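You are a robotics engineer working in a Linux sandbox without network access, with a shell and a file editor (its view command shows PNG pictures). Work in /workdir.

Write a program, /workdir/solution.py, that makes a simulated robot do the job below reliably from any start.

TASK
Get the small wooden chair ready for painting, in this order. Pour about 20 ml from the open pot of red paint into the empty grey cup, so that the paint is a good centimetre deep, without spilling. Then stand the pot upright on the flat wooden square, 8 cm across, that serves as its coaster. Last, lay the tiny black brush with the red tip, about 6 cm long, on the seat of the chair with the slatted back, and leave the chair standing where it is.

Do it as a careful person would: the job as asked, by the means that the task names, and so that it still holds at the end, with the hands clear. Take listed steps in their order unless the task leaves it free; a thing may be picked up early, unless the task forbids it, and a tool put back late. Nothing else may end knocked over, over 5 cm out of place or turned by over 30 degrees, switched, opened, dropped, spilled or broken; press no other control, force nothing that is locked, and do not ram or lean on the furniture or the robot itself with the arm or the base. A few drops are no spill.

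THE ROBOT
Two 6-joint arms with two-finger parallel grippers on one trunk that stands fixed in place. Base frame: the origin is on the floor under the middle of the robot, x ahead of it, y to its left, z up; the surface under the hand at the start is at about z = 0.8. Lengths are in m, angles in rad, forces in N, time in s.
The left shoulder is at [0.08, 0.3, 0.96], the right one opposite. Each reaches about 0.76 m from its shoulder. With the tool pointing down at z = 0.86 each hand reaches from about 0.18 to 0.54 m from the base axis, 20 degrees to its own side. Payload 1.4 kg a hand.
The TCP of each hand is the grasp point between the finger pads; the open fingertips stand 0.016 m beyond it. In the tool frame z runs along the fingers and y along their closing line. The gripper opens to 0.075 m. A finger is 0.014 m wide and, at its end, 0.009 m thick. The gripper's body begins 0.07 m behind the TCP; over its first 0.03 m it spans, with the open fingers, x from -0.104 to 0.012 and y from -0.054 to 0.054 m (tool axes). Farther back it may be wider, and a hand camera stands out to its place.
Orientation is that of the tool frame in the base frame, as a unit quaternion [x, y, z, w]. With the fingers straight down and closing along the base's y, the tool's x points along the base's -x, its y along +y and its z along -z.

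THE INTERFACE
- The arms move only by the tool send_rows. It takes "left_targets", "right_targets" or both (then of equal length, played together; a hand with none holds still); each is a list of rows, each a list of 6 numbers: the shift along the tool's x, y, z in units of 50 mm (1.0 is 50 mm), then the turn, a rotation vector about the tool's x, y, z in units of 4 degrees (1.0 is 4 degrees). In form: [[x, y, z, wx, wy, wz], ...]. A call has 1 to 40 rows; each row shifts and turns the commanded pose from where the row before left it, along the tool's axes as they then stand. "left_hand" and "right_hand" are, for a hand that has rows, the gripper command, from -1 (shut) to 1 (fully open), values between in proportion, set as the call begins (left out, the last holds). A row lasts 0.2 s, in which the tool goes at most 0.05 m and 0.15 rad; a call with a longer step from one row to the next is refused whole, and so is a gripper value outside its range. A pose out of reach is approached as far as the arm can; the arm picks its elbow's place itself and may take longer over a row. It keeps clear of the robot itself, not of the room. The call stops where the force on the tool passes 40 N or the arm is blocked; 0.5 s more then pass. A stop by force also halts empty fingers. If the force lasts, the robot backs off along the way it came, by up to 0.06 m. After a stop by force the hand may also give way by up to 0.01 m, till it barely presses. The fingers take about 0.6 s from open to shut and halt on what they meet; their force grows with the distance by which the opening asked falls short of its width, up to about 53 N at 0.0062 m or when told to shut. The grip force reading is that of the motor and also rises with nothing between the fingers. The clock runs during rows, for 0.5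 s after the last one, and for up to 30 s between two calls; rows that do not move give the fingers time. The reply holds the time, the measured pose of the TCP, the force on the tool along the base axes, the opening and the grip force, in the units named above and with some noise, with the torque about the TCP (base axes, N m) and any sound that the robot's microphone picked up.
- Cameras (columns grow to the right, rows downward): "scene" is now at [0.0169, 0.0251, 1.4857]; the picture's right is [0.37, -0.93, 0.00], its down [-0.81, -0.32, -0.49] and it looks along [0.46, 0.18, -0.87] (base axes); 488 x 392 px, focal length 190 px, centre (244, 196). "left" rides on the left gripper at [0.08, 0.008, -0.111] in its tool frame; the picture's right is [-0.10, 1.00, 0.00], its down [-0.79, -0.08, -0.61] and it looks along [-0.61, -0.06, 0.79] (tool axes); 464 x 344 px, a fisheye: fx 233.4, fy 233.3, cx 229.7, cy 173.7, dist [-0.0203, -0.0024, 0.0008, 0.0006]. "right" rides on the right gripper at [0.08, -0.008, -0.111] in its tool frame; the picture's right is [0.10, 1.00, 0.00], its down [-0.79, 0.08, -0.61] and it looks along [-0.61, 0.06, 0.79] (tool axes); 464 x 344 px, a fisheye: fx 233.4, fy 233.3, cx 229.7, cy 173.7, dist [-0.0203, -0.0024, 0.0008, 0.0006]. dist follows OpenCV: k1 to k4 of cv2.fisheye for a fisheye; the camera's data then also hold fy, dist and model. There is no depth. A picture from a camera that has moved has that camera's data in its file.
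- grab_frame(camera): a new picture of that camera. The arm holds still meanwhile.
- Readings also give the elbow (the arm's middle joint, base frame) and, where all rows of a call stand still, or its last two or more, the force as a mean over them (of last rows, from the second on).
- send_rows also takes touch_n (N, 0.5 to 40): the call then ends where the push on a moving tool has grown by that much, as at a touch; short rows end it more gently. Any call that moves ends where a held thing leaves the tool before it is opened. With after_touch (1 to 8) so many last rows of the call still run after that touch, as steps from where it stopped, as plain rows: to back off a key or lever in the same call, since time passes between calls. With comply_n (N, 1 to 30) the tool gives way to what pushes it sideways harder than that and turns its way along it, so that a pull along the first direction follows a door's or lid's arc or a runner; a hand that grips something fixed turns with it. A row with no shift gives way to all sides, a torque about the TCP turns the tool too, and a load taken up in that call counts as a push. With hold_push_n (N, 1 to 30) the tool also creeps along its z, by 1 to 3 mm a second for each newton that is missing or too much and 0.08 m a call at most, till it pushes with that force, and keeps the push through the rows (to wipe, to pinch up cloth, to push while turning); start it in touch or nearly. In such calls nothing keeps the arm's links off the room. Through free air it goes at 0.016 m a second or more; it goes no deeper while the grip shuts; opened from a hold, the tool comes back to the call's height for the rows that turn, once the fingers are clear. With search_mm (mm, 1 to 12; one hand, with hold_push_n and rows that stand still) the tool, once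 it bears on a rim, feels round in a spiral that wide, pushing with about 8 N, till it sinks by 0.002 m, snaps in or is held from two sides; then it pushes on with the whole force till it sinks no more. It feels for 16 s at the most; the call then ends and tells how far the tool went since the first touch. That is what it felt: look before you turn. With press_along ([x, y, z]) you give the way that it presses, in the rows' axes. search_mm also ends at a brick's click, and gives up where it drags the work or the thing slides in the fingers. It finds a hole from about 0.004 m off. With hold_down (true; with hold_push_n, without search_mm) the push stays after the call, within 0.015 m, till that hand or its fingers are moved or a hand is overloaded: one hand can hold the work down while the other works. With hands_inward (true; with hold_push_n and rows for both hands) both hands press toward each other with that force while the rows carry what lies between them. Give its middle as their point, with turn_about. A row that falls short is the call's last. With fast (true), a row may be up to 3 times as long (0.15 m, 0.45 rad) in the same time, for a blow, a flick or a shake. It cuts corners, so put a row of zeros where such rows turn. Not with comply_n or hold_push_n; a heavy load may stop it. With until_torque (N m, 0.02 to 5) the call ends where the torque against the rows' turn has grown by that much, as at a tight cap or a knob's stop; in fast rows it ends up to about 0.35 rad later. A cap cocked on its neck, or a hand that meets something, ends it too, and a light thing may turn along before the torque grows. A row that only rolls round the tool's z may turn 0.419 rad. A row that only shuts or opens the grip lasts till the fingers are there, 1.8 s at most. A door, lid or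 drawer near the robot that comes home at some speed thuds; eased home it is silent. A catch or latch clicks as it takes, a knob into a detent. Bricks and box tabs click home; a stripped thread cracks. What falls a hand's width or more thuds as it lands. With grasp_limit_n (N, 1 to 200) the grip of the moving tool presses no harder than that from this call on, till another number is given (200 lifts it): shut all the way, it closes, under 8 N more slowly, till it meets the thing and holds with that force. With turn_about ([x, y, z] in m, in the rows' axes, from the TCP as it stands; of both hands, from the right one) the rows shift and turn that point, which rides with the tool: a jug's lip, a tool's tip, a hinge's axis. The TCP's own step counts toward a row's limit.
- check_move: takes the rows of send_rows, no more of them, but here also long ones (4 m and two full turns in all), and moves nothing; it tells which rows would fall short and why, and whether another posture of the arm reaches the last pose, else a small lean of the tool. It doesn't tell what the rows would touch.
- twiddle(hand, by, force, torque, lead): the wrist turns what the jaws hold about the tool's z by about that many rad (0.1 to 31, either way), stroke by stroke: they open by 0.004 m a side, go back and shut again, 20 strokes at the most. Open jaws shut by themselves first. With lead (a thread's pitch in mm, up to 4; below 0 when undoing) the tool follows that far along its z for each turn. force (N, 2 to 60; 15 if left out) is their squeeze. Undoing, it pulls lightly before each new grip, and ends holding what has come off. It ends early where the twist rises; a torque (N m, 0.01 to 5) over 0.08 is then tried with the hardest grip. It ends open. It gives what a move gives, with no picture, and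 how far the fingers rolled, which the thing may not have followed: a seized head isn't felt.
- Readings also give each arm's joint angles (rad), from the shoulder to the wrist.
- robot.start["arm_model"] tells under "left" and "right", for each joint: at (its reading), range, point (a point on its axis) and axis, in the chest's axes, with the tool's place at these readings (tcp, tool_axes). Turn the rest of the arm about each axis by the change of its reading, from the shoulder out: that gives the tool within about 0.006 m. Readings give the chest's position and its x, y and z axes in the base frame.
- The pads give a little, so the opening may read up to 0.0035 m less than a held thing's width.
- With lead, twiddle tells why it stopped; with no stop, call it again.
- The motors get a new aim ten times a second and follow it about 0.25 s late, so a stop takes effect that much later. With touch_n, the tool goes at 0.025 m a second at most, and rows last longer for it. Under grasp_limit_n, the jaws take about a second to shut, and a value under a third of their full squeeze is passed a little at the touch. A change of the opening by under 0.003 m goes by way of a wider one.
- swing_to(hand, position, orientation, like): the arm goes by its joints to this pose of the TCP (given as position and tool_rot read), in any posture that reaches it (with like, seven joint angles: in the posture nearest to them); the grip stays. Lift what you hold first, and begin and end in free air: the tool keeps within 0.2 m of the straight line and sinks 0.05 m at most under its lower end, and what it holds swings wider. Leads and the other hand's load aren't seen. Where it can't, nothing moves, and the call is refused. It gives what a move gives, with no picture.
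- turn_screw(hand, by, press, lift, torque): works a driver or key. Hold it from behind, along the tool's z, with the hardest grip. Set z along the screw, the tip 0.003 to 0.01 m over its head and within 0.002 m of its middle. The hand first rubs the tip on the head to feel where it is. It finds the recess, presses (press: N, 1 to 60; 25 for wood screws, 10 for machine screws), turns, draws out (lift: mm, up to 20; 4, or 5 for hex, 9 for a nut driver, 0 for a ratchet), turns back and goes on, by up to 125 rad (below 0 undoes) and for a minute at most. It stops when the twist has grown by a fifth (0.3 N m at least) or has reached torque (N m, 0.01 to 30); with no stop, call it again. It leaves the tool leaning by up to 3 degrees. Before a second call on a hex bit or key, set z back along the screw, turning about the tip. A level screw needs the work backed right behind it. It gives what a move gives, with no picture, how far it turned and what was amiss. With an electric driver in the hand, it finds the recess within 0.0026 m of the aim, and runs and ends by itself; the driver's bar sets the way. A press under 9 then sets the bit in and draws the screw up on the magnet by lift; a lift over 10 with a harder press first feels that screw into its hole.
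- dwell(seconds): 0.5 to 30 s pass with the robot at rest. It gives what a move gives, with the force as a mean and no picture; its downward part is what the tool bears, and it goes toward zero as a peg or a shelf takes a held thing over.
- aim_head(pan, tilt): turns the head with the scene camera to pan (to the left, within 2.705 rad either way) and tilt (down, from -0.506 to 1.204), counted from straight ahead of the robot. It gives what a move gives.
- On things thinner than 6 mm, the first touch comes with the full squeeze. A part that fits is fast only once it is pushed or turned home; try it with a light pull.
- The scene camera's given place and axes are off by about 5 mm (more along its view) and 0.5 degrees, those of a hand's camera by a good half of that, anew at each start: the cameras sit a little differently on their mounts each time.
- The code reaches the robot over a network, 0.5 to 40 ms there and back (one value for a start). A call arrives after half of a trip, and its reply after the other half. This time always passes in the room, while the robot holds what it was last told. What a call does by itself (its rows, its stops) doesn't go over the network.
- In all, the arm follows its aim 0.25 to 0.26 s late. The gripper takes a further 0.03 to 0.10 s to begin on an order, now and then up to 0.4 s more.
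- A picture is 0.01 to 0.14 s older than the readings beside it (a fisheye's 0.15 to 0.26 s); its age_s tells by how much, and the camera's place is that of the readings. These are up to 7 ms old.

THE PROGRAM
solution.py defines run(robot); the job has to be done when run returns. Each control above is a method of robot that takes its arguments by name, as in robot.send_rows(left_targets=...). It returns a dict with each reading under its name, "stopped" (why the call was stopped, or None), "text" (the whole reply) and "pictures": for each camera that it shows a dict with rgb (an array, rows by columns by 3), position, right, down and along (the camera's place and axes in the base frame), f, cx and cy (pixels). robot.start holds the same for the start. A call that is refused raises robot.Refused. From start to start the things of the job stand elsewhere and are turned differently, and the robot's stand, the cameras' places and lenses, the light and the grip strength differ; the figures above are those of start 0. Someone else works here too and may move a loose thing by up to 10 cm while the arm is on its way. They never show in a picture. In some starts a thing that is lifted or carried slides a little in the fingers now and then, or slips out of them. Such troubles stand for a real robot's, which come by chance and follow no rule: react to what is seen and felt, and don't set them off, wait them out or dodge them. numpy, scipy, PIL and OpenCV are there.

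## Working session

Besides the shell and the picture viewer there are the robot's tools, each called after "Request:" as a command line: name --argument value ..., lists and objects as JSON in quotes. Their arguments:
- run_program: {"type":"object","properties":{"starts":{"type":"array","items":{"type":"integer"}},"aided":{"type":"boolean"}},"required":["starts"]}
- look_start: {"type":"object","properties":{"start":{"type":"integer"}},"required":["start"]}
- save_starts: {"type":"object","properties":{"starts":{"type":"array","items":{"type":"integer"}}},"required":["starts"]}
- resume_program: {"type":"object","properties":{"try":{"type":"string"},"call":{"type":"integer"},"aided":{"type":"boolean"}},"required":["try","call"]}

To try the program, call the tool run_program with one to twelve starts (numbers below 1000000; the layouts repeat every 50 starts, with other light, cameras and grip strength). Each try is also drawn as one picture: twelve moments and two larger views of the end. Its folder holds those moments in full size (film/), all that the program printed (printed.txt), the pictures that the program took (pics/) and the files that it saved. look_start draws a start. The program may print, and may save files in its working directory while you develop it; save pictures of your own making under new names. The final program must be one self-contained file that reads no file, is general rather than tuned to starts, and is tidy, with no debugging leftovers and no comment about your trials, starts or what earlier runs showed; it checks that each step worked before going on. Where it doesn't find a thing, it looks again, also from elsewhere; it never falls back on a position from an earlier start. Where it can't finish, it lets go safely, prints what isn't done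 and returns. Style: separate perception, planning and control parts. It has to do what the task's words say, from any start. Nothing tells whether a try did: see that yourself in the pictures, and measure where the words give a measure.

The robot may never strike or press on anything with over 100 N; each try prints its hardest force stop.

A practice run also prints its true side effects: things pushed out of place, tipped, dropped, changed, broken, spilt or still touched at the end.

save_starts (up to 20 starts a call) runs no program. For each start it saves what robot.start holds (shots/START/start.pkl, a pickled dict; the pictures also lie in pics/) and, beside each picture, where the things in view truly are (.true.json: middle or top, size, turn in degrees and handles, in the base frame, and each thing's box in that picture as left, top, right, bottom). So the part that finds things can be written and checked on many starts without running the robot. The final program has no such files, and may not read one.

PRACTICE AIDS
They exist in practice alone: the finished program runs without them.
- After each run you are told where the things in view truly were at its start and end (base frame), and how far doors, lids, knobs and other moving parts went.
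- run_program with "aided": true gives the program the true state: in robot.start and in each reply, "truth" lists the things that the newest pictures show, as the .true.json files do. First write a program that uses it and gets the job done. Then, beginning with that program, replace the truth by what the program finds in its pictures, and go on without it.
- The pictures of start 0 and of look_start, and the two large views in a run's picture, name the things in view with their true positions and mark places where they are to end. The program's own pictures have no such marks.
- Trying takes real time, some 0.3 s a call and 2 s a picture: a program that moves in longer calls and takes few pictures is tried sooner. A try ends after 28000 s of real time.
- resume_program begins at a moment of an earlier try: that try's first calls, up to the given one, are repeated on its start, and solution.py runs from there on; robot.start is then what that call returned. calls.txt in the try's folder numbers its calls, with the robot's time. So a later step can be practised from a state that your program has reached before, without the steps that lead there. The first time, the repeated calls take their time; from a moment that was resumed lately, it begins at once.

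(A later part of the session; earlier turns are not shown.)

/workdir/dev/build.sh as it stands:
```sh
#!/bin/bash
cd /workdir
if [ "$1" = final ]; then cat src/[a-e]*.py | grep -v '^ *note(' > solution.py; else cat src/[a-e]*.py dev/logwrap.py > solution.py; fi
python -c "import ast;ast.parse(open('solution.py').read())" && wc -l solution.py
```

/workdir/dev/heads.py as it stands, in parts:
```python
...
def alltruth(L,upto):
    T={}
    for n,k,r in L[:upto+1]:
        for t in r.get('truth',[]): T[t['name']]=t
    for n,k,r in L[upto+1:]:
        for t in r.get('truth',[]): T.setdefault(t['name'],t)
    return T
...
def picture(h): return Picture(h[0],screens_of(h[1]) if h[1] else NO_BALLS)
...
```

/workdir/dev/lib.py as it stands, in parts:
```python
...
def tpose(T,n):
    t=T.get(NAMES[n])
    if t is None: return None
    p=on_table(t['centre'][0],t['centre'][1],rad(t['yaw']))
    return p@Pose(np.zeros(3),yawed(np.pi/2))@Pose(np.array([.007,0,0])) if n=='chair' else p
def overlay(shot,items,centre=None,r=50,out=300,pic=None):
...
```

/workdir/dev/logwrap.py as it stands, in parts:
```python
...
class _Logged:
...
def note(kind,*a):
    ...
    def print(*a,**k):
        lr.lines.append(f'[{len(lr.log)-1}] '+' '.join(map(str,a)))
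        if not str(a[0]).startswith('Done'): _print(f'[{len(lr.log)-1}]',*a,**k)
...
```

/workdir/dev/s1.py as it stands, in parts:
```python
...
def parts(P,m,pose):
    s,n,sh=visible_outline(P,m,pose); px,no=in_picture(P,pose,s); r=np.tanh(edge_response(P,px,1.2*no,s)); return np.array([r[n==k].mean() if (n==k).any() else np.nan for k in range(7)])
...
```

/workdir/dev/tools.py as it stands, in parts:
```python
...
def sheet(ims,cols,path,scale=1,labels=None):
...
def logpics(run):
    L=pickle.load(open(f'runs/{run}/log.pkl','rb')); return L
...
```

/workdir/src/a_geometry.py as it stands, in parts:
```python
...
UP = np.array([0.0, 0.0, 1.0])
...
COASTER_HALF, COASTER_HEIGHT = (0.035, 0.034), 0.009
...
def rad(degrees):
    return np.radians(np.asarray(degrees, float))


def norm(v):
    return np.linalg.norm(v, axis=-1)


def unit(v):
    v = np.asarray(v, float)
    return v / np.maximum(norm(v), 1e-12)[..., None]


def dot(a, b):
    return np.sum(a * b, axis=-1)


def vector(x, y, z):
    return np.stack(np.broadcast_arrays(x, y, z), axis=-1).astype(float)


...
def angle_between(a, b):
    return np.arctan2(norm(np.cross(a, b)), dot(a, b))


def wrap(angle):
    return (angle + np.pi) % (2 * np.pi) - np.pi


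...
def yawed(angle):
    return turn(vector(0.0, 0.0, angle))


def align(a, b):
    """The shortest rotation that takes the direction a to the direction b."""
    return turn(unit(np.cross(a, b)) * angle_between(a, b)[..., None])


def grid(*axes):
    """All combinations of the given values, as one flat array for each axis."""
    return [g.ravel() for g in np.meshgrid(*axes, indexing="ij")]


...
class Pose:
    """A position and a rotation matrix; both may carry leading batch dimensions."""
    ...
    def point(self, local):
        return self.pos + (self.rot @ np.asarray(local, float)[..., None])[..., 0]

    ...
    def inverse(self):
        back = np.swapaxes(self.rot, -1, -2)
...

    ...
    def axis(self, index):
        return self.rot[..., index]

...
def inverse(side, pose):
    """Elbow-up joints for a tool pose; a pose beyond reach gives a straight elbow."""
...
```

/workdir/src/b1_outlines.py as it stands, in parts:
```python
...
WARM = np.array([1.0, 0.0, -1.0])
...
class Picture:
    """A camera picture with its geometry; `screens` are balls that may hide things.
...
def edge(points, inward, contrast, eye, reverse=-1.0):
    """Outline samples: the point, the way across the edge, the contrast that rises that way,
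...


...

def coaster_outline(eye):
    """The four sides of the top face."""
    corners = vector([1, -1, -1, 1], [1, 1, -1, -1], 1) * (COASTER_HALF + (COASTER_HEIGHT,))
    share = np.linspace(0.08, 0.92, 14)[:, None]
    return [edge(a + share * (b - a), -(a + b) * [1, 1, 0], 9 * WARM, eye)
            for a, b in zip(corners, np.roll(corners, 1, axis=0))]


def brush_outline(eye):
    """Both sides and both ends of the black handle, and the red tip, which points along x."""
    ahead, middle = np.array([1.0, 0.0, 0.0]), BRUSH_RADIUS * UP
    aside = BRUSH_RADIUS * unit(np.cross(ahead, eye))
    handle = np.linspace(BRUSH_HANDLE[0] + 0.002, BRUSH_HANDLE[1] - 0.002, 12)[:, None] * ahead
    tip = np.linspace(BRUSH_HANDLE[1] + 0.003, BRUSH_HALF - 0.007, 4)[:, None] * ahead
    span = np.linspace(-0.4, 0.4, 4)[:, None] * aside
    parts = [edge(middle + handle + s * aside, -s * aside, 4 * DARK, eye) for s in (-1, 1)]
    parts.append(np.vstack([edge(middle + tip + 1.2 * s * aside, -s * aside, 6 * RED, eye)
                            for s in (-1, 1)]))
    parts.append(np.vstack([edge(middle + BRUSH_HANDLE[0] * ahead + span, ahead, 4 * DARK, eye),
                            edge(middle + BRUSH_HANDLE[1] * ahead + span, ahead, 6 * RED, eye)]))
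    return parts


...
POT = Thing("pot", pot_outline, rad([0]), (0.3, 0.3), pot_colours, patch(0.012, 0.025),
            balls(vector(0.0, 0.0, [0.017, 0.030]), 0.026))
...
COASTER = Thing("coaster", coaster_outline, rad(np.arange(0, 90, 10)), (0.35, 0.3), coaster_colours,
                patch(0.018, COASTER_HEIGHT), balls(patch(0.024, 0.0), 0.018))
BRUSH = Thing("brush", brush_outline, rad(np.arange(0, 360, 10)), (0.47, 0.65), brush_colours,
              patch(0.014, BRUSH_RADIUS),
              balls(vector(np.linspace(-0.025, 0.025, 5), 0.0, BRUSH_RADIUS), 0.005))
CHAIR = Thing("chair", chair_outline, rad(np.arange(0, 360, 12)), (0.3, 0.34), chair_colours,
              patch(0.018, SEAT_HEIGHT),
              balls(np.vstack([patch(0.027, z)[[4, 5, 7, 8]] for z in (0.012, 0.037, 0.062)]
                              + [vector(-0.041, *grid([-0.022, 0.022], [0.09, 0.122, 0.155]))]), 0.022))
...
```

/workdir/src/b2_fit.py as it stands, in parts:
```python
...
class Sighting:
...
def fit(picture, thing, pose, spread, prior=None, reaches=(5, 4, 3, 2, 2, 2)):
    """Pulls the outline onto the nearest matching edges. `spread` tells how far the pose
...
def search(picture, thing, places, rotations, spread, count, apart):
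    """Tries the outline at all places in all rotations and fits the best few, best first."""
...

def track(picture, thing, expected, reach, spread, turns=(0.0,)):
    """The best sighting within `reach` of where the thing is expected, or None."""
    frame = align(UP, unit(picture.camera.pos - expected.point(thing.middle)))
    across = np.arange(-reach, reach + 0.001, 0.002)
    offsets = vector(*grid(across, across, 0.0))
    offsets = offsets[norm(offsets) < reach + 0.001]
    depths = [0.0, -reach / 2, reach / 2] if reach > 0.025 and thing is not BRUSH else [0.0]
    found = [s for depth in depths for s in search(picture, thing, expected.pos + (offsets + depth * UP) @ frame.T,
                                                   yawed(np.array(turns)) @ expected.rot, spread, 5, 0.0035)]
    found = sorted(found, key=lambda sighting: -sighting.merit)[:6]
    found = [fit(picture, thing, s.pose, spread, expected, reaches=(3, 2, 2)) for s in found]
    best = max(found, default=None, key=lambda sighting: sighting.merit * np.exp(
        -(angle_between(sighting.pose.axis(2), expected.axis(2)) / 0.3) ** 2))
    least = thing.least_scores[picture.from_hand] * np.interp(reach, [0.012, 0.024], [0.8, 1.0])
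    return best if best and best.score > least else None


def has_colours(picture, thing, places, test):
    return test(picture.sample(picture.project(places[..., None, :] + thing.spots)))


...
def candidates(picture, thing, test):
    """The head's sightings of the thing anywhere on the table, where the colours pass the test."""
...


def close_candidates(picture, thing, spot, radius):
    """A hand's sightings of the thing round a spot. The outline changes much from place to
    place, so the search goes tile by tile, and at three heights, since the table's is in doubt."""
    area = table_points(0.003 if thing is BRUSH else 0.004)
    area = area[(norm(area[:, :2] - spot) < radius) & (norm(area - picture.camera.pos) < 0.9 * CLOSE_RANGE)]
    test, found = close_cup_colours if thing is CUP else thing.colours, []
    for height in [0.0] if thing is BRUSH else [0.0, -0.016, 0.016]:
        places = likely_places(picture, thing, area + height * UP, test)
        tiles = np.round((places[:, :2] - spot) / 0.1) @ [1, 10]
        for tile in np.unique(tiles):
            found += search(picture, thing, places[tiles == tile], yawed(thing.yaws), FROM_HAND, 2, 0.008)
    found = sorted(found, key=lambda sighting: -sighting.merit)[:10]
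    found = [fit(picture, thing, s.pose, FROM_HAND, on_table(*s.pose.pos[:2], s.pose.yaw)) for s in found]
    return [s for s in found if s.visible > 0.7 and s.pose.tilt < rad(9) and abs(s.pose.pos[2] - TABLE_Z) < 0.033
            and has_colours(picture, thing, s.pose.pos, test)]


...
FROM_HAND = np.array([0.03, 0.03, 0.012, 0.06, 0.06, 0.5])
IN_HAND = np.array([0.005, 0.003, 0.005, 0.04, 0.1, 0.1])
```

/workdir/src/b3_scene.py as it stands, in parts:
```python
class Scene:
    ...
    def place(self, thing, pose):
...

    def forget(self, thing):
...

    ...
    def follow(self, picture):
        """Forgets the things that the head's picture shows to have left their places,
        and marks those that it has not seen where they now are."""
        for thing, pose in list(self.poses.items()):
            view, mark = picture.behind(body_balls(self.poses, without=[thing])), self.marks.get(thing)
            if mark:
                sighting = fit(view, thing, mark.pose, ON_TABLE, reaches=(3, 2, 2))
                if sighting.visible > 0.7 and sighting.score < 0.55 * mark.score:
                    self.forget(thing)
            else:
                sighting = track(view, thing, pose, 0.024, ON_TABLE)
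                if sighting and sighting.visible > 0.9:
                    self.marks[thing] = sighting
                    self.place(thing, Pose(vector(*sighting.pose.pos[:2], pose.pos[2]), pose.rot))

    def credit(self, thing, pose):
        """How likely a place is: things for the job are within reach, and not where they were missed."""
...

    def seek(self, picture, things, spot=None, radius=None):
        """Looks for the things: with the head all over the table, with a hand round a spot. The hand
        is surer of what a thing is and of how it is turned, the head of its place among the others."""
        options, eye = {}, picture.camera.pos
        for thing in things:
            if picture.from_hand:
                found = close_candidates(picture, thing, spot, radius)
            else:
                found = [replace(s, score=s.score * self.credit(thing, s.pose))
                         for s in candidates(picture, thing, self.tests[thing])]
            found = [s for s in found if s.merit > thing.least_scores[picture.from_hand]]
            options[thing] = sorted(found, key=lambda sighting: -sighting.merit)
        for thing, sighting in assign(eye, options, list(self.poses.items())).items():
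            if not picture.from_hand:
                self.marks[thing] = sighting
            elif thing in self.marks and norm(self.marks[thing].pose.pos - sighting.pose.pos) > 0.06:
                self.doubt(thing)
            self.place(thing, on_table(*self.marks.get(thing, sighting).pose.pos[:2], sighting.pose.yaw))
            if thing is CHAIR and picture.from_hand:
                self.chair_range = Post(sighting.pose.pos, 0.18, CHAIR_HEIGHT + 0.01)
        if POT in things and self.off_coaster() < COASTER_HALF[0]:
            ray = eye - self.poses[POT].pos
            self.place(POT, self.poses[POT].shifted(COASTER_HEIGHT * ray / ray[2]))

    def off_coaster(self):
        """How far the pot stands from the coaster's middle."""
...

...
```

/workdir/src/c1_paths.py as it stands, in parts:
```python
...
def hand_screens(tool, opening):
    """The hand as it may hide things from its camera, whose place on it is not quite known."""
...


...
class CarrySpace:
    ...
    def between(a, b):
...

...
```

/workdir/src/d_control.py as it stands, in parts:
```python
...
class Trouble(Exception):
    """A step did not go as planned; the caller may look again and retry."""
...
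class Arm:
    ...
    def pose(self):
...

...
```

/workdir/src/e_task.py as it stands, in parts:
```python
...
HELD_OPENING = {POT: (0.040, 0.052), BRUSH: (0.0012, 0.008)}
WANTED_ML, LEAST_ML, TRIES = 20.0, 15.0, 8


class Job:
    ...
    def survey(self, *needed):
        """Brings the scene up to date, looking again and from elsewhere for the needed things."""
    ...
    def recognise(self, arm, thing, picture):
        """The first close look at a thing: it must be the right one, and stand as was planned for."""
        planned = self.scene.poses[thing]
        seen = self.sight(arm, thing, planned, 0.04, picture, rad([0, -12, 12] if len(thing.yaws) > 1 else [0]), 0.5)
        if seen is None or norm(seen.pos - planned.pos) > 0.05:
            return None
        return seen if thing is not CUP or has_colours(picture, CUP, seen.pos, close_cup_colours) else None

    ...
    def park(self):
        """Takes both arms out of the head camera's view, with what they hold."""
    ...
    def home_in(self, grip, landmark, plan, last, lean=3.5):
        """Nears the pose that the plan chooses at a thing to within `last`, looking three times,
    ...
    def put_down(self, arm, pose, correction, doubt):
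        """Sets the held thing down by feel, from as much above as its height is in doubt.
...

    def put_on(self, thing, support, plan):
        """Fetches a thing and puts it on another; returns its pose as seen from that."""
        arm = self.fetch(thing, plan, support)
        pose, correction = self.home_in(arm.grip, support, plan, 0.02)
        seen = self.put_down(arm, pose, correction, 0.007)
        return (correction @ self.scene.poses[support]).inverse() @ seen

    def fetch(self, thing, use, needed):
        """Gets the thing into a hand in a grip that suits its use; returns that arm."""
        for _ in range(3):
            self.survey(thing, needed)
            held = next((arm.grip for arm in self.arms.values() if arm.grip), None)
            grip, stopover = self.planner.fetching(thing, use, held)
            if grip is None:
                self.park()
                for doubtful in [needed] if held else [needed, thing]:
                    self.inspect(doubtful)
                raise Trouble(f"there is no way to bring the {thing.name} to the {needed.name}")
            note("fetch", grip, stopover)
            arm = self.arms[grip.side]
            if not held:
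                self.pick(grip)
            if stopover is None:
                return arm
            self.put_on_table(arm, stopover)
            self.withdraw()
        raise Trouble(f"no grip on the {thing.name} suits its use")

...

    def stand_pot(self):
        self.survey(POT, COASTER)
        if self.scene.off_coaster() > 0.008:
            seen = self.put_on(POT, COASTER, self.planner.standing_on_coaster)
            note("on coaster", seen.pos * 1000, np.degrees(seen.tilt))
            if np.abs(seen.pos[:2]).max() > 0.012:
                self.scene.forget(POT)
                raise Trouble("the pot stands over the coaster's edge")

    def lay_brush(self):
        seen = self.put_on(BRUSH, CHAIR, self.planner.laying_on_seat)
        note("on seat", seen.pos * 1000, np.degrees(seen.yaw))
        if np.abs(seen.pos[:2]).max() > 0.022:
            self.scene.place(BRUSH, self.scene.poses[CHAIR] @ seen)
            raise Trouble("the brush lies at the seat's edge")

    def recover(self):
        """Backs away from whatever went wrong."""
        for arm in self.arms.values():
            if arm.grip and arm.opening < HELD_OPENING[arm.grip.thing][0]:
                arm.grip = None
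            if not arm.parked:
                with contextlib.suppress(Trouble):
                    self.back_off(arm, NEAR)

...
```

View /workdir/pics/a.png

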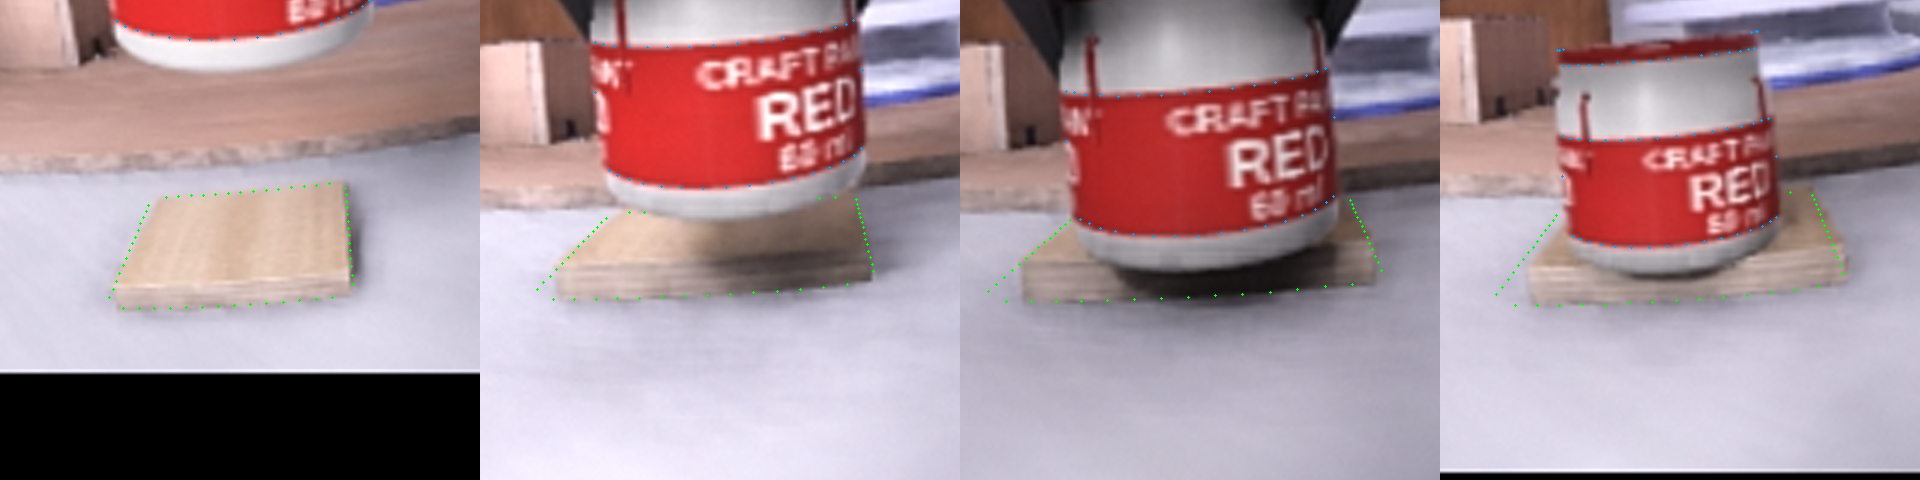

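```bash
cd /workdir && cat > dev/y.py <<'E'
from dev.ed import *
between('b1_outlines.py','def coaster_outline','def brush_outline','''def coaster_outline(eye):
    """The silhouette: the lower edges of the sides that face the eye, the upper ones of the others."""
    corners = vector([1, -1, -1, 1], [1, 1, -1, -1], 0) * (COASTER_HALF + (0.0,))
    share = np.linspace(0.06, 0.94, 14)[:, None]
    return [edge(a + share * (b - a) + COASTER_HEIGHT * (dot(eye - a, a + b) < 0) * UP, -(a + b), 9 * WARM, eye)
            for a, b in zip(corners, np.roll(corners, 1, axis=0))]


''')
E
python -m dev.y; python -m dev.x | grep -v pot; export OMP_NUM_THREADS=1 OPENBLAS_NUM_THREADS=1; cat dev/p1.py | head -30; python -m dev.p1 coaster | tail; head -70 runs/020_start3/notes.txt | cut -c1-150 | awk -F'[][]' '$2>=10 && $2<=57';  head -24 runs/020_start6/notes.txt | cut -c1-150
```

```text
117 coaster tool [0.596 0.028 0.923] seen [ 0.674 -0.01   0.783] in tool [0.069 0.006 0.149] tilt [-3.861  0.356 -0.06 ]
    -0.02 (array([ 0.683, -0.016,  0.781]), np.float64(0.91), array([0.936, 0.95 , 0.824, 0.929]))
    0 (array([ 0.684, -0.017,  0.781]), np.float64(0.91), array([0.935, 0.95 , 0.825, 0.929]))
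    0.02 (array([ 0.684, -0.017,  0.78 ]), np.float64(0.91), array([0.935, 0.95 , 0.825, 0.927]))
119 coaster tool [0.634 0.016 0.857] seen [ 0.674 -0.004  0.785] in tool [0.039 0.006 0.075] tilt [-3.861  1.665 -0.04 ]
    -0.02 (array([ 0.671, -0.002,  0.786]), np.float64(0.38), array([ 0.735,  0.657, -0.015,  0.728]))
    0 (array([ 0.678, -0.008,  0.785]), np.float64(0.43), array([0.763, 0.807, 0.014, 0.769]))
    0.02 (array([ 0.69 , -0.018,  0.785]), np.float64(0.66), array([0.386, 0.928, 0.679, 0.759]))
121 coaster tool [0.653 0.011 0.846] seen [ 0.672 -0.001  0.787] in tool [0.038 0.004 0.05 ] tilt [-3.78   2.677 -0.015]
    -0.02 (array([0.656, 0.024, 0.806]), np.float64(0.29), array([ 0.732, -0.145,  0.266,  0.629]))
    0 (array([ 0.691, -0.017,  0.787]), np.float64(0.68), array([  nan, 0.931, 0.411, 0.785]))
    0.02 (array([ 0.692, -0.017,  0.787]), np.float64(0.67), array([  nan, 0.932, 0.408, 0.786]))
    -0.02 None
    0 (array([ 0.688, -0.017,  0.786]), np.float64(0.71), array([0.404, 0.951, 0.751, 0.86 ]))
    0.02 (array([ 0.689, -0.018,  0.786]), np.float64(0.71), array([0.39 , 0.952, 0.751, 0.86 ]))
from dev.heads import *
import dev.lib as lib
from multiprocessing import Pool
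H=build(); WHICH=[MODELS[n] for n in sys.argv[1].split(',')] if len(sys.argv)>1 and sys.argv[1]!='all' else THINGS
def test(k):
    h=H[k]; P=picture(h); T=h[2]; out={}; sc=Scene()
    TP={t:tpose(T,t.name) for t in THINGS if tpose(T,t.name) is not None}
    for t in WHICH:
        tp=TP.get(t)
        if tp is None or visible_outline(P,t,tp)[2]<.9: continue
        C=candidates(P,t,t.colours); C=[replace(s,score=s.score*sc.credit(t,s.pose)) for s in C]
        ok=lambda x:norm(x.pose.pos-tp.pos)<.028 and (t is not CHAIR or abs(wrap(x.pose.yaw-tp.yaw))<.4)
        good=[x for x in C if ok(x)]; bad=[x for x in C if not ok(x) and assign(P.camera.pos,{t:[x]},[(a,b) for a,b in TP.items() if a is not t])]
        bad.sort(key=lambda x:-x.merit)
        out[t.name]=(max([x.merit for x in good]+[0]),max([x.merit for x in bad]+[0]),bad and np.round([*bad[0].pose.pos[:2],np.degrees(wrap(bad[0].pose.yaw-tp.yaw))],2))
    return k,out
if __name__=='__main__':
    keys=[k for k in H if len(sys.argv)<3 or k[0] in sys.argv[2]]
    with Pool(2) as p: res=p.map(test,keys,1)
    for t in WHICH:
        v=[(k,)+o[t.name] for k,o in res if t.name in o]; g=np.array([x[1] for x in v]); b=np.array([x[2] for x in v])
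        print(t.name,len(v),'true pct',np.percentile(g,[0,10,50]),'rival pct',np.percentile(b,[50,90,100]),'least',t.least_scores[0])
        for x in v:
            if x[1]<max(x[2]+.1,t.least_scores[0]+.03): print('   ',x[0],'%.2f %.2f'%x[1:3],x[3])
coaster 99 true pct [0.263 0.722 0.916] rival pct [0.    0.    0.735] least 0.35
    D4 0.35 0.00 []
    020_start4 0.26 0.16 [ 0.71 -0.19 29.05]
[10] scene pot[630.,95.,17.] cup[446.,116.,-10.] coaster[591.,-164.,-37.] brush[433.,257.,-180.] chair[615.,243.,-69.]
[10] fetch pot left pitch 44 lean 0 stop [0.44,-0.03,0.8]
[11] travel 45. 46.9 59.4
[13] sight pot 0.64 vis 1.00 d[-0.8,-16.3,5.4] r[-0.7,0.7,-0.] w75.0
[13] sight chair 0.43 vis 0.30 d[-10.6,1.7,-2.4] r[-0.2,-0.9,2.3] w75.0
[13] replan 0.8 0.
[13] travel 45. 22.6 22.6
[15] sight pot 0.62 vis 1.00 d[-1.7,1.4,1.2] r[0.,0.2,-0.] w75.0
[17] sight pot 0.62 vis 1.00 d[-1.9,1.3,0.8] r[-1.1,-0.8,0.] w75.0
[22] hold pot 0.56 vis 0.85 d[-2.6,-1.4,-0.8] r[0.3,0.7,-0.] w44.8
[22] travel 45. 23.2 33.7
[23] Trying again: the left arm stopped: stopped in row 10 (left hand): the held thing left the tool; the commanded pose is now the measured one.
[25] travel 45. 59.5 92.6
[27] scene cup[446.,116.,-10.] coaster[591.,-164.,-37.] brush[433.,257.,-180.] chair[615.,243.,-69.] pot[560.,99.,16.]
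[27] fetch pot left pitch 36 lean 0 stop [0.44,-0.03,0.8]
[28] travel 45. 46.9 73.6
[30] sight pot 0.67 vis 1.00 d[1.3,-17.7,4.8] r[-0.4,0.1,0.] w74.9
[30] sight cup 0.64 vis 1.00 d[-0.6,-3.2,-1.7] r[-0.8,0.4,-0.] w74.9
[30] sight chair 0.51 vis 0.77 d[-11.,4.4,-2.4] r[-2.7,-1.1,1.3] w74.9
[30] replan 0.7 0.
[30] travel 45. 21.8 21.8
[32] sight pot 0.64 vis 1.00 d[-3.4,2.9,1.2] r[-0.5,0.2,-0.] w74.9
[34] sight pot 0.64 vis 1.00 d[-1.3,0.6,0.1] r[-0.2,0.3,-0.] w74.9
[41] hold pot 0.69 vis 0.86 d[-2.4,-1.,1.3] r[-0.8,-0.7,0.] w45.2
[41] travel 45. 26. 42.5
[49] touch [1.8,-1.9,18.9]
[50] eased [1.6,-1.5,19.6]
[53] sight pot 0.63 vis 1.00 d[-0.5,-2.4,-10.5] r[-1.7,0.6,-0.] w75.1
[55] travel 45. 93.3 93.3
[57] scene cup[445.,113.,-10.] coaster[591.,-164.,-37.] brush[433.,257.,-180.] chair[605.,247.,-68.] pot[444.,-16.,-36.]
[57] fetch pot right pitch 5 lean 0 stop None
[1] travel 45. 38.1 79.2
[3] travel 45. 30.7 30.7
[6] scene pot[428.,39.,14.] cup[560.,131.,-17.] coaster[596.,-43.,66.] brush[353.,97.,-134.] chair[430.,271.,-109.]
[6] travel 45. 45.2 54.6
[9] travel 45. 45.1 79.2
[11] scene pot[428.,39.,14.] cup[560.,131.,-17.] coaster[596.,-43.,66.] brush[353.,97.,-134.] chair[430.,271.,-109.]
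[11] travel 45. 45.1 54.6
[14] travel 45. 45.1 79.2
[17] scene pot[428.,39.,14.] cup[560.,131.,-17.] coaster[596.,-43.,66.] brush[353.,97.,-134.] chair[413.,51.,0.]
[17] travel 45. 45.9 54.6
[20] travel 45. 45.1 79.2
[23] scene pot[428.,39.,14.] cup[560.,131.,-17.] coaster[596.,-43.,66.] brush[353.,97.,-134.] chair[552.,-42.,-8.]
[23] travel 45. 31. 55.3
[26] travel 45. 30.5 30.7
[29] scene pot[428.,39.,14.] cup[560.,131.,-17.] coaster[596.,-43.,66.] brush[353.,97.,-134.] chair[412.,18.,0.]
[29] travel 45. 45.2 54.6
[32] travel 45. 45.1 79.2
[33] travel 45. 45.1 54.6
[36] travel 45. 45. 79.2
[37] travel 45. 45.8 54.6
[40] travel 45. 45.1 79.2
[41] scene pot[428.,39.,14.] cup[560.,131.,-17.] coaster[596.,-43.,66.] brush[353.,97.,-134.] chair[436.,263.,-111.]
[41] fetch pot left pitch 5 lean 0 stop None
[42] travel 45. 45.1 67.4
```

```bash
cd /workdir && cat > dev/c1.py <<'E'
# chair inspections from above
from dev.heads import *
from dev.s1 import parts
from multiprocessing import Pool
def jobs():
    J=[]
    for d in sorted(glob.glob('runs/0*')):
        if int(d[5:8])<19 or (len(sys.argv)>1 and not d[5:].startswith(tuple(sys.argv[1].split(',')))): continue
        R=Run(d[5:]); sc=[(j,a) for j,k,a in R.N if k=='scene'][0]; j=next(j for j,(n,k,r) in enumerate(R.L) if n=='grab_frame' and k['camera']!='scene')
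        if 'chair' in sc[1][0]: J.append((d[5:],j,sc[1][0]['chair'][1][:2]))
    return J
def one(job):
    name,j,spot=job; L=logpics(name); side=L[j][1]['camera']; sh=pic(L,j); T=alltruth(L,j); rd=next(r for n,k,r in L[j::-1] if f'{side}_position' in r)
    tool=Pose(np.array(rd[f'{side}_position']),Rotation.from_quat(rd[f'{side}_tool_rot']).as_matrix()); P=Picture(sh,hand_screens(tool,rd[f'{side}_gripper_width']))
    tp=tpose(T,'chair'); t0=time.process_time(); C=close_candidates(P,CHAIR,spot,.08); t0=time.process_time()-t0
    old=CHAIR.least_scores; CHAIR.least_scores=(0,0); s=track(P,CHAIR,tp,.04,FROM_HAND); CHAIR.least_scores=old
    txt=f"{name} true {s.score:.2f} v{s.visible:.2f} {np.round(parts(P,CHAIR,s.pose)[:3],2)} tilt {np.degrees(s.pose.tilt):.0f} d{np.round(1000*(s.pose.pos-tp.pos))} col {has_colours(P,CHAIR,s.pose.pos,chair_colours)} t{t0:.0f} | "+' '.join(f"{c.merit:.2f}({np.degrees(wrap(c.pose.yaw-tp.yaw)):.0f})" for c in sorted(C,key=lambda c:-c.merit)[:5])
    return txt,overlay(sh,[(CHAIR,s.pose)],s.pose.point([0,0,.07]),80,300,pic=P)[::-1,::-1].copy(),name[4:]
if __name__=='__main__':
    with Pool(2) as p: O=p.map(one,jobs(),1)
    for o in O: print(o[0])
    sheet([o[1] for o in O],5,'pics/a.png',labels=[o[2] for o in O])
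E
export OMP_NUM_THREADS=1 OPENBLAS_NUM_THREADS=1; python -m dev.c1
```

```text
019_start0 true 0.50 v1.00 [0.6  0.47 0.43] tilt 2 d[  5. -16.  -8.] col True t16 | 0.50(0) 0.50(0) 0.50(0) 0.39(-178) 0.39(-160)
019_start1 true 0.57 v1.00 [0.63 0.48 0.6 ] tilt 0 d[ 10. -10.   2.] col True t15 | 0.57(-1) 0.57(-0) 0.57(-0) 0.57(-0) 0.57(-0)
019_start14 true 0.43 v0.98 [0.36 0.44 0.49] tilt 4 d[26. -6. 15.] col True t14 | 0.31(-180) 0.31(-180) 0.27(-40) 0.26(-40) 0.26(-40)
019_start2 true 0.56 v1.00 [0.7  0.51 0.49] tilt 1 d[3. 2. 1.] col True t15 | 0.56(1) 0.56(1) 0.56(1) 0.56(1) 0.40(-90)
020_start1 true 0.57 v1.00 [0.63 0.49 0.6 ] tilt 1 d[ 9. -9.  3.] col True t13 | 0.57(-0) 0.57(-0) 0.57(-0) 0.57(-0) 0.57(-0)
020_start3 true 0.44 v1.00 [0.4  0.42 0.53] tilt 3 d[  8. -10.   2.] col True t14 | 0.44(1) 0.32(-13) 0.32(-13) 0.32(-14) 0.32(-17)
020_start4 true 0.48 v1.00 [0.52 0.44 0.47] tilt 4 d[-12.  -6. -16.] col True t16 | 0.47(2) 0.47(2) 0.47(2) 0.23(-15) 0.22(-99)
020_start5 true 0.56 v1.00 [0.6  0.43 0.66] tilt 2 d[ -0. -16.  -2.] col True t12 | 0.56(-0) 0.56(-0) 0.56(-0) 0.56(-0) 0.56(-0)
020_start6 true 0.35 v1.00 [0.47 0.24 0.36] tilt 2 d[-4. -5. -5.] col True t19 | 0.32(0) 0.32(-0) 0.29(87) 0.29(87) 0.29(87)
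020_start7 true 0.58 v1.00 [0.66 0.58 0.5 ] tilt 2 d[-0. 12. -9.] col True t11 | 0.58(5) 0.58(5) 0.58(5) 0.58(5) 0.58(5)
```

View /workdir/pics/a.png

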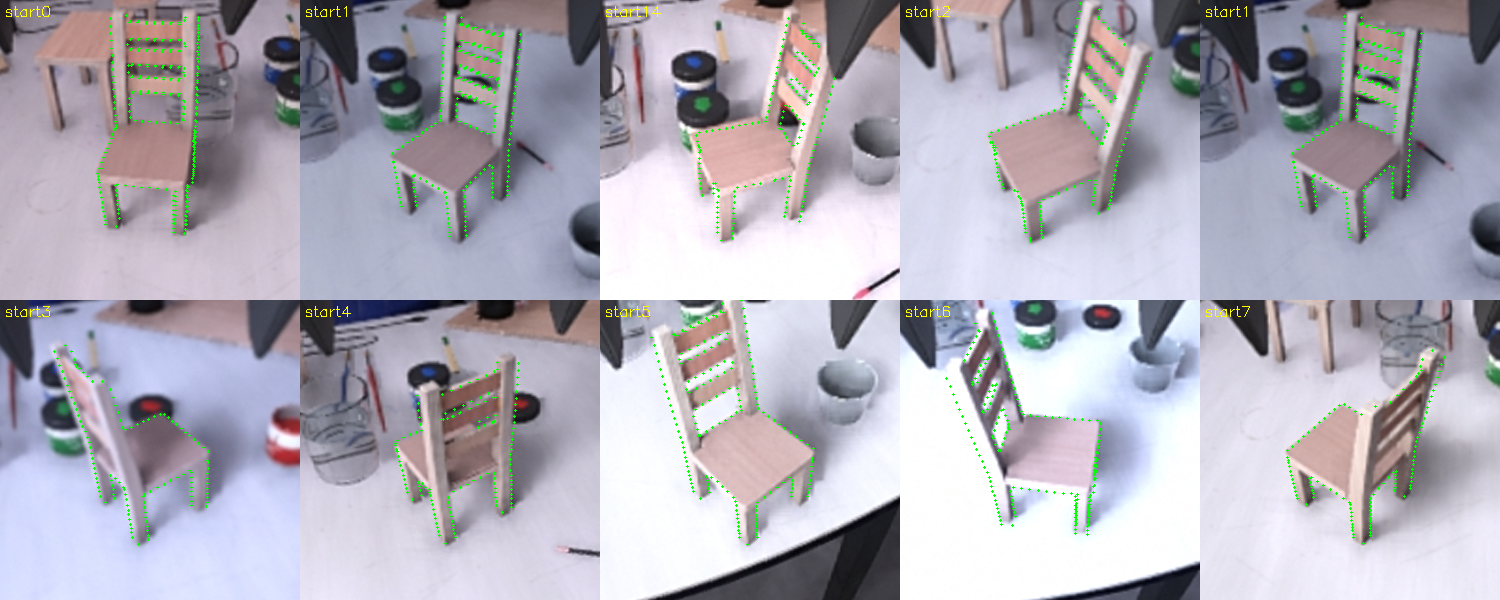

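```bash
cd /workdir && cat > dev/y.py <<'E'
from dev.ed import *
between('b2_fit.py','def track(','def has_colours','''def best_near(picture, thing, expected, reach, spread, turns=(0.0,)):
    """The best sighting within `reach` of where the thing is expected, however poor it is."""
    frame = align(UP, unit(picture.camera.pos - expected.point(thing.middle)))
    across = np.arange(-reach, reach + 0.001, 0.002)
    offsets = vector(*grid(across, across, 0.0))
    offsets = offsets[norm(offsets) < reach + 0.001]
    rotations, found = yawed(np.array(turns)) @ expected.rot, []
    for depth in [0.0, -reach / 2, reach / 2] if reach > 0.025 and thing is not BRUSH else [0.0]:
        places = expected.pos + (offsets + depth * UP) @ frame.T
        found += search(picture, thing, places, rotations, spread, 5, 0.0035)
    found = sorted(found, key=lambda sighting: -sighting.merit)[:6]
    found = [fit(picture, thing, s.pose, spread, expected, reaches=(3, 2, 2)) for s in found]
    return max(found, default=Sighting(expected, 0.0, 0.0), key=lambda sighting: sighting.merit * np.exp(
        -(angle_between(sighting.pose.axis(2), expected.axis(2)) / 0.3) ** 2))


def track(picture, thing, expected, reach, spread, turns=(0.0,)):
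    """The thing's sighting near where it is expected, or None. A narrow search may ask for less."""
    best = best_near(picture, thing, expected, reach, spread, turns)
    least = thing.least_scores[picture.from_hand] * np.interp(reach, [0.012, 0.024], [0.8, 1.0])
    return best if best.score > least else None


''')
sub('b2_fit.py','''            found += search(picture, thing, places[tiles == tile], yawed(thing.yaws), FROM_HAND, 2, 0.008)
''','''            found += search(picture, thing, places[tiles == tile], yawed(thing.yaws), FROM_HAND,
                            4 if thing is CHAIR else 2, 0.008)
''')
between('b3_scene.py','    def seek(','        for thing, sighting in assign','''    def options(self, picture, thing, spot, radius):
        """The sightings that may be the thing, best first. One on which hand and head agree counts more."""
        if not picture.from_hand:
            found = [replace(s, score=s.score * self.credit(thing, s.pose))
                     for s in candidates(picture, thing, self.tests[thing])]
        elif thing is CHAIR and thing in self.marks:
            agreed = best_near(picture, thing, self.marks[thing].pose, 0.04, FROM_HAND, SMALL_TURNS)
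            found = [replace(agreed, score=1.15 * agreed.score)]
            if agreed.merit < 0.5:
                found += close_candidates(picture, thing, spot, radius)
        else:
            found = close_candidates(picture, thing, spot, radius)
        found = [s for s in found if s.merit > thing.least_scores[picture.from_hand]]
        return sorted(found, key=lambda sighting: -sighting.merit)

    def seek(self, picture, things, spot=None, radius=None):
        """Looks for the things: with the head all over the table, with a hand round a spot. The hand
        is surer of what a thing is and of how it is turned, the head of its place among the others."""
        options = {thing: self.options(picture, thing, spot, radius) for thing in things}
        eye = picture.camera.pos
''')
sub('b2_fit.py','''IN_HAND = np.array''','''SMALL_TURNS = rad([0, -12, 12])
IN_HAND = np.array''')
s=open('/workdir/src/b2_fit.py').read(); s=s.replace('SMALL_TURNS = rad([0, -12, 12])\n','')+'SMALL_TURNS = rad([0, -12, 12])\n'; open('/workdir/src/b2_fit.py','w').write(s)
sub('e_task.py','rad([0, -12, 12] if len(thing.yaws) > 1 else [0]), 0.5)','SMALL_TURNS[:len(thing.yaws)], 0.5)')
between('e_task.py','    def stand_pot','    def lay_brush','''    def stand_pot(self):
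        self.survey(POT, COASTER)
        if self.scene.off_coaster() < 0.008:
            return
        seen = self.put_on(POT, COASTER, self.planner.standing_on_coaster)
        note("on coaster", seen.pos * 1000, np.degrees(seen.tilt))
        self.park()
        self.survey(POT, COASTER)
        if np.abs(seen.pos[:2]).max() > 0.012 or self.scene.off_coaster() > 0.016:
            self.scene.forget(POT)
            raise Trouble("the pot stands over the coaster's edge")

''')
E
python -m dev.y; tail -8 src/b2_fit.py; sed -i "s/C=close_candidates(P,CHAIR,spot,.08)/S=Scene(); S.marks[CHAIR]=Sighting(hint,.5,1); C=S.options(P,CHAIR,spot,.08)/; s/name,j,spot=job;/name,j,hint=job; hint=unplain(hint); spot=hint.pos[:2];/; s/sc\[1\]\[0\]\['chair'\]\[1\]\[:2\]/sc[1][0]['chair']/" dev/c1.py; export OMP_NUM_THREADS=1 OPENBLAS_NUM_THREADS=1; python -m dev.c1; dev/build.sh
```

```text
    return float(weights @ depths[3:-3].ravel() / weights.sum())


# How far a fit may move a pose: along x, y and z, and in turns about them.
ON_TABLE = np.array([0.05, 0.05, 1e-5, 1e-4, 1e-4, 1.0])
FROM_HAND = np.array([0.03, 0.03, 0.012, 0.06, 0.06, 0.5])
IN_HAND = np.array([0.005, 0.003, 0.005, 0.04, 0.1, 0.1])
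SMALL_TURNS = rad([0, -12, 12])
019_start0 true 0.50 v1.00 [0.6  0.47 0.43] tilt 2 d[  5. -16.  -8.] col True t33 | 0.57(0) 0.50(0) 0.50(0) 0.50(0) 0.39(-178)
019_start1 true 0.57 v1.00 [0.63 0.48 0.6 ] tilt 0 d[ 10. -10.   2.] col True t5 | 0.65(-1)
019_start14 true 0.43 v0.98 [0.36 0.44 0.49] tilt 4 d[26. -6. 15.] col True t33 | 0.49(-3) 0.41(-3)
019_start2 true 0.56 v1.00 [0.7  0.51 0.49] tilt 1 d[3. 2. 1.] col True t4 | 0.65(1)
020_start1 true 0.57 v1.00 [0.63 0.49 0.6 ] tilt 1 d[ 9. -9.  3.] col True t5 | 0.66(-1)
020_start3 true 0.44 v1.00 [0.4  0.42 0.53] tilt 3 d[  8. -10.   2.] col True t29 | 0.51(1) 0.44(1) 0.44(1) 0.44(1)
020_start4 true 0.48 v1.00 [0.52 0.44 0.47] tilt 4 d[-12.  -6. -16.] col True t35 | 0.55(2) 0.47(2) 0.47(2) 0.47(2) 0.47(2)
020_start5 true 0.56 v1.00 [0.6  0.43 0.66] tilt 2 d[ -0. -16.  -2.] col True t4 | 0.64(-0)
020_start6 true 0.35 v1.00 [0.47 0.24 0.36] tilt 2 d[-4. -5. -5.] col True t35 | 0.40(-1)
020_start7 true 0.58 v1.00 [0.66 0.58 0.5 ] tilt 2 d[-0. 12. -9.] col True t4 | 0.66(5)
2022 solution.py
```

```bash
cd /workdir && cat > dev/y.py <<'E'
from dev.ed import *
between('e_task.py','    def stand_pot','    def recover','''    def stand_pot(self):
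        self.survey(POT, COASTER)
        if self.scene.off_coaster() > MOST_OFF_COASTER:
            self.put_on(POT, COASTER, self.planner.standing_on_coaster)
            self.survey(POT, COASTER)
        note("on coaster", self.scene.off_coaster() * 1000)
        if self.scene.off_coaster() > MOST_OFF_COASTER:
            raise Trouble("the pot stands over the coaster's edge")

    def lay_brush(self):
        if np.abs(self.put_on(BRUSH, CHAIR, self.planner.laying_on_seat)).max() > MOST_OFF_SEAT:
            raise Trouble("the brush lies at the seat's edge")

''')
between('e_task.py','    def put_on(self','    def fetch','''    def put_on(self, thing, support, plan):
        """Fetches a thing and puts it on another; returns how far from that one's middle it ends."""
        arm = self.fetch(thing, plan, support)
        pose, correction = self.home_in(arm.grip, support, plan, 0.02)
        seen = correction.inverse() @ self.put_down(arm, pose, correction, 0.007)
        self.scene.place(thing, Pose(vector(*seen.pos[:2], pose.pos[2]), seen.rot))
        self.park()
        note("on seat" if thing is BRUSH else "on coaster", self.scene.poses[support].inverse().point(seen.pos) * 1000)
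        return self.scene.poses[support].inverse().point(seen.pos)[:2]

''')
sub('e_task.py','WANTED_ML, LEAST_ML, TRIES = 20.0, 15.0, 8\n','WANTED_ML, LEAST_ML, TRIES = 20.0, 15.0, 8\nMOST_OFF_COASTER, MOST_OFF_SEAT = 0.014, 0.024\n')
sub('b3_scene.py','''                if sighting.visible > 0.7 and sighting.score < 0.55 * mark.score:''','''                covered = thing is COASTER and self.off_coaster() < COASTER_HALF[0]
                if sighting.visible > 0.7 and sighting.score < 0.55 * mark.score and not covered:''')
E
python -m dev.y; dev/build.sh
```

```text
2021 solution.py
```

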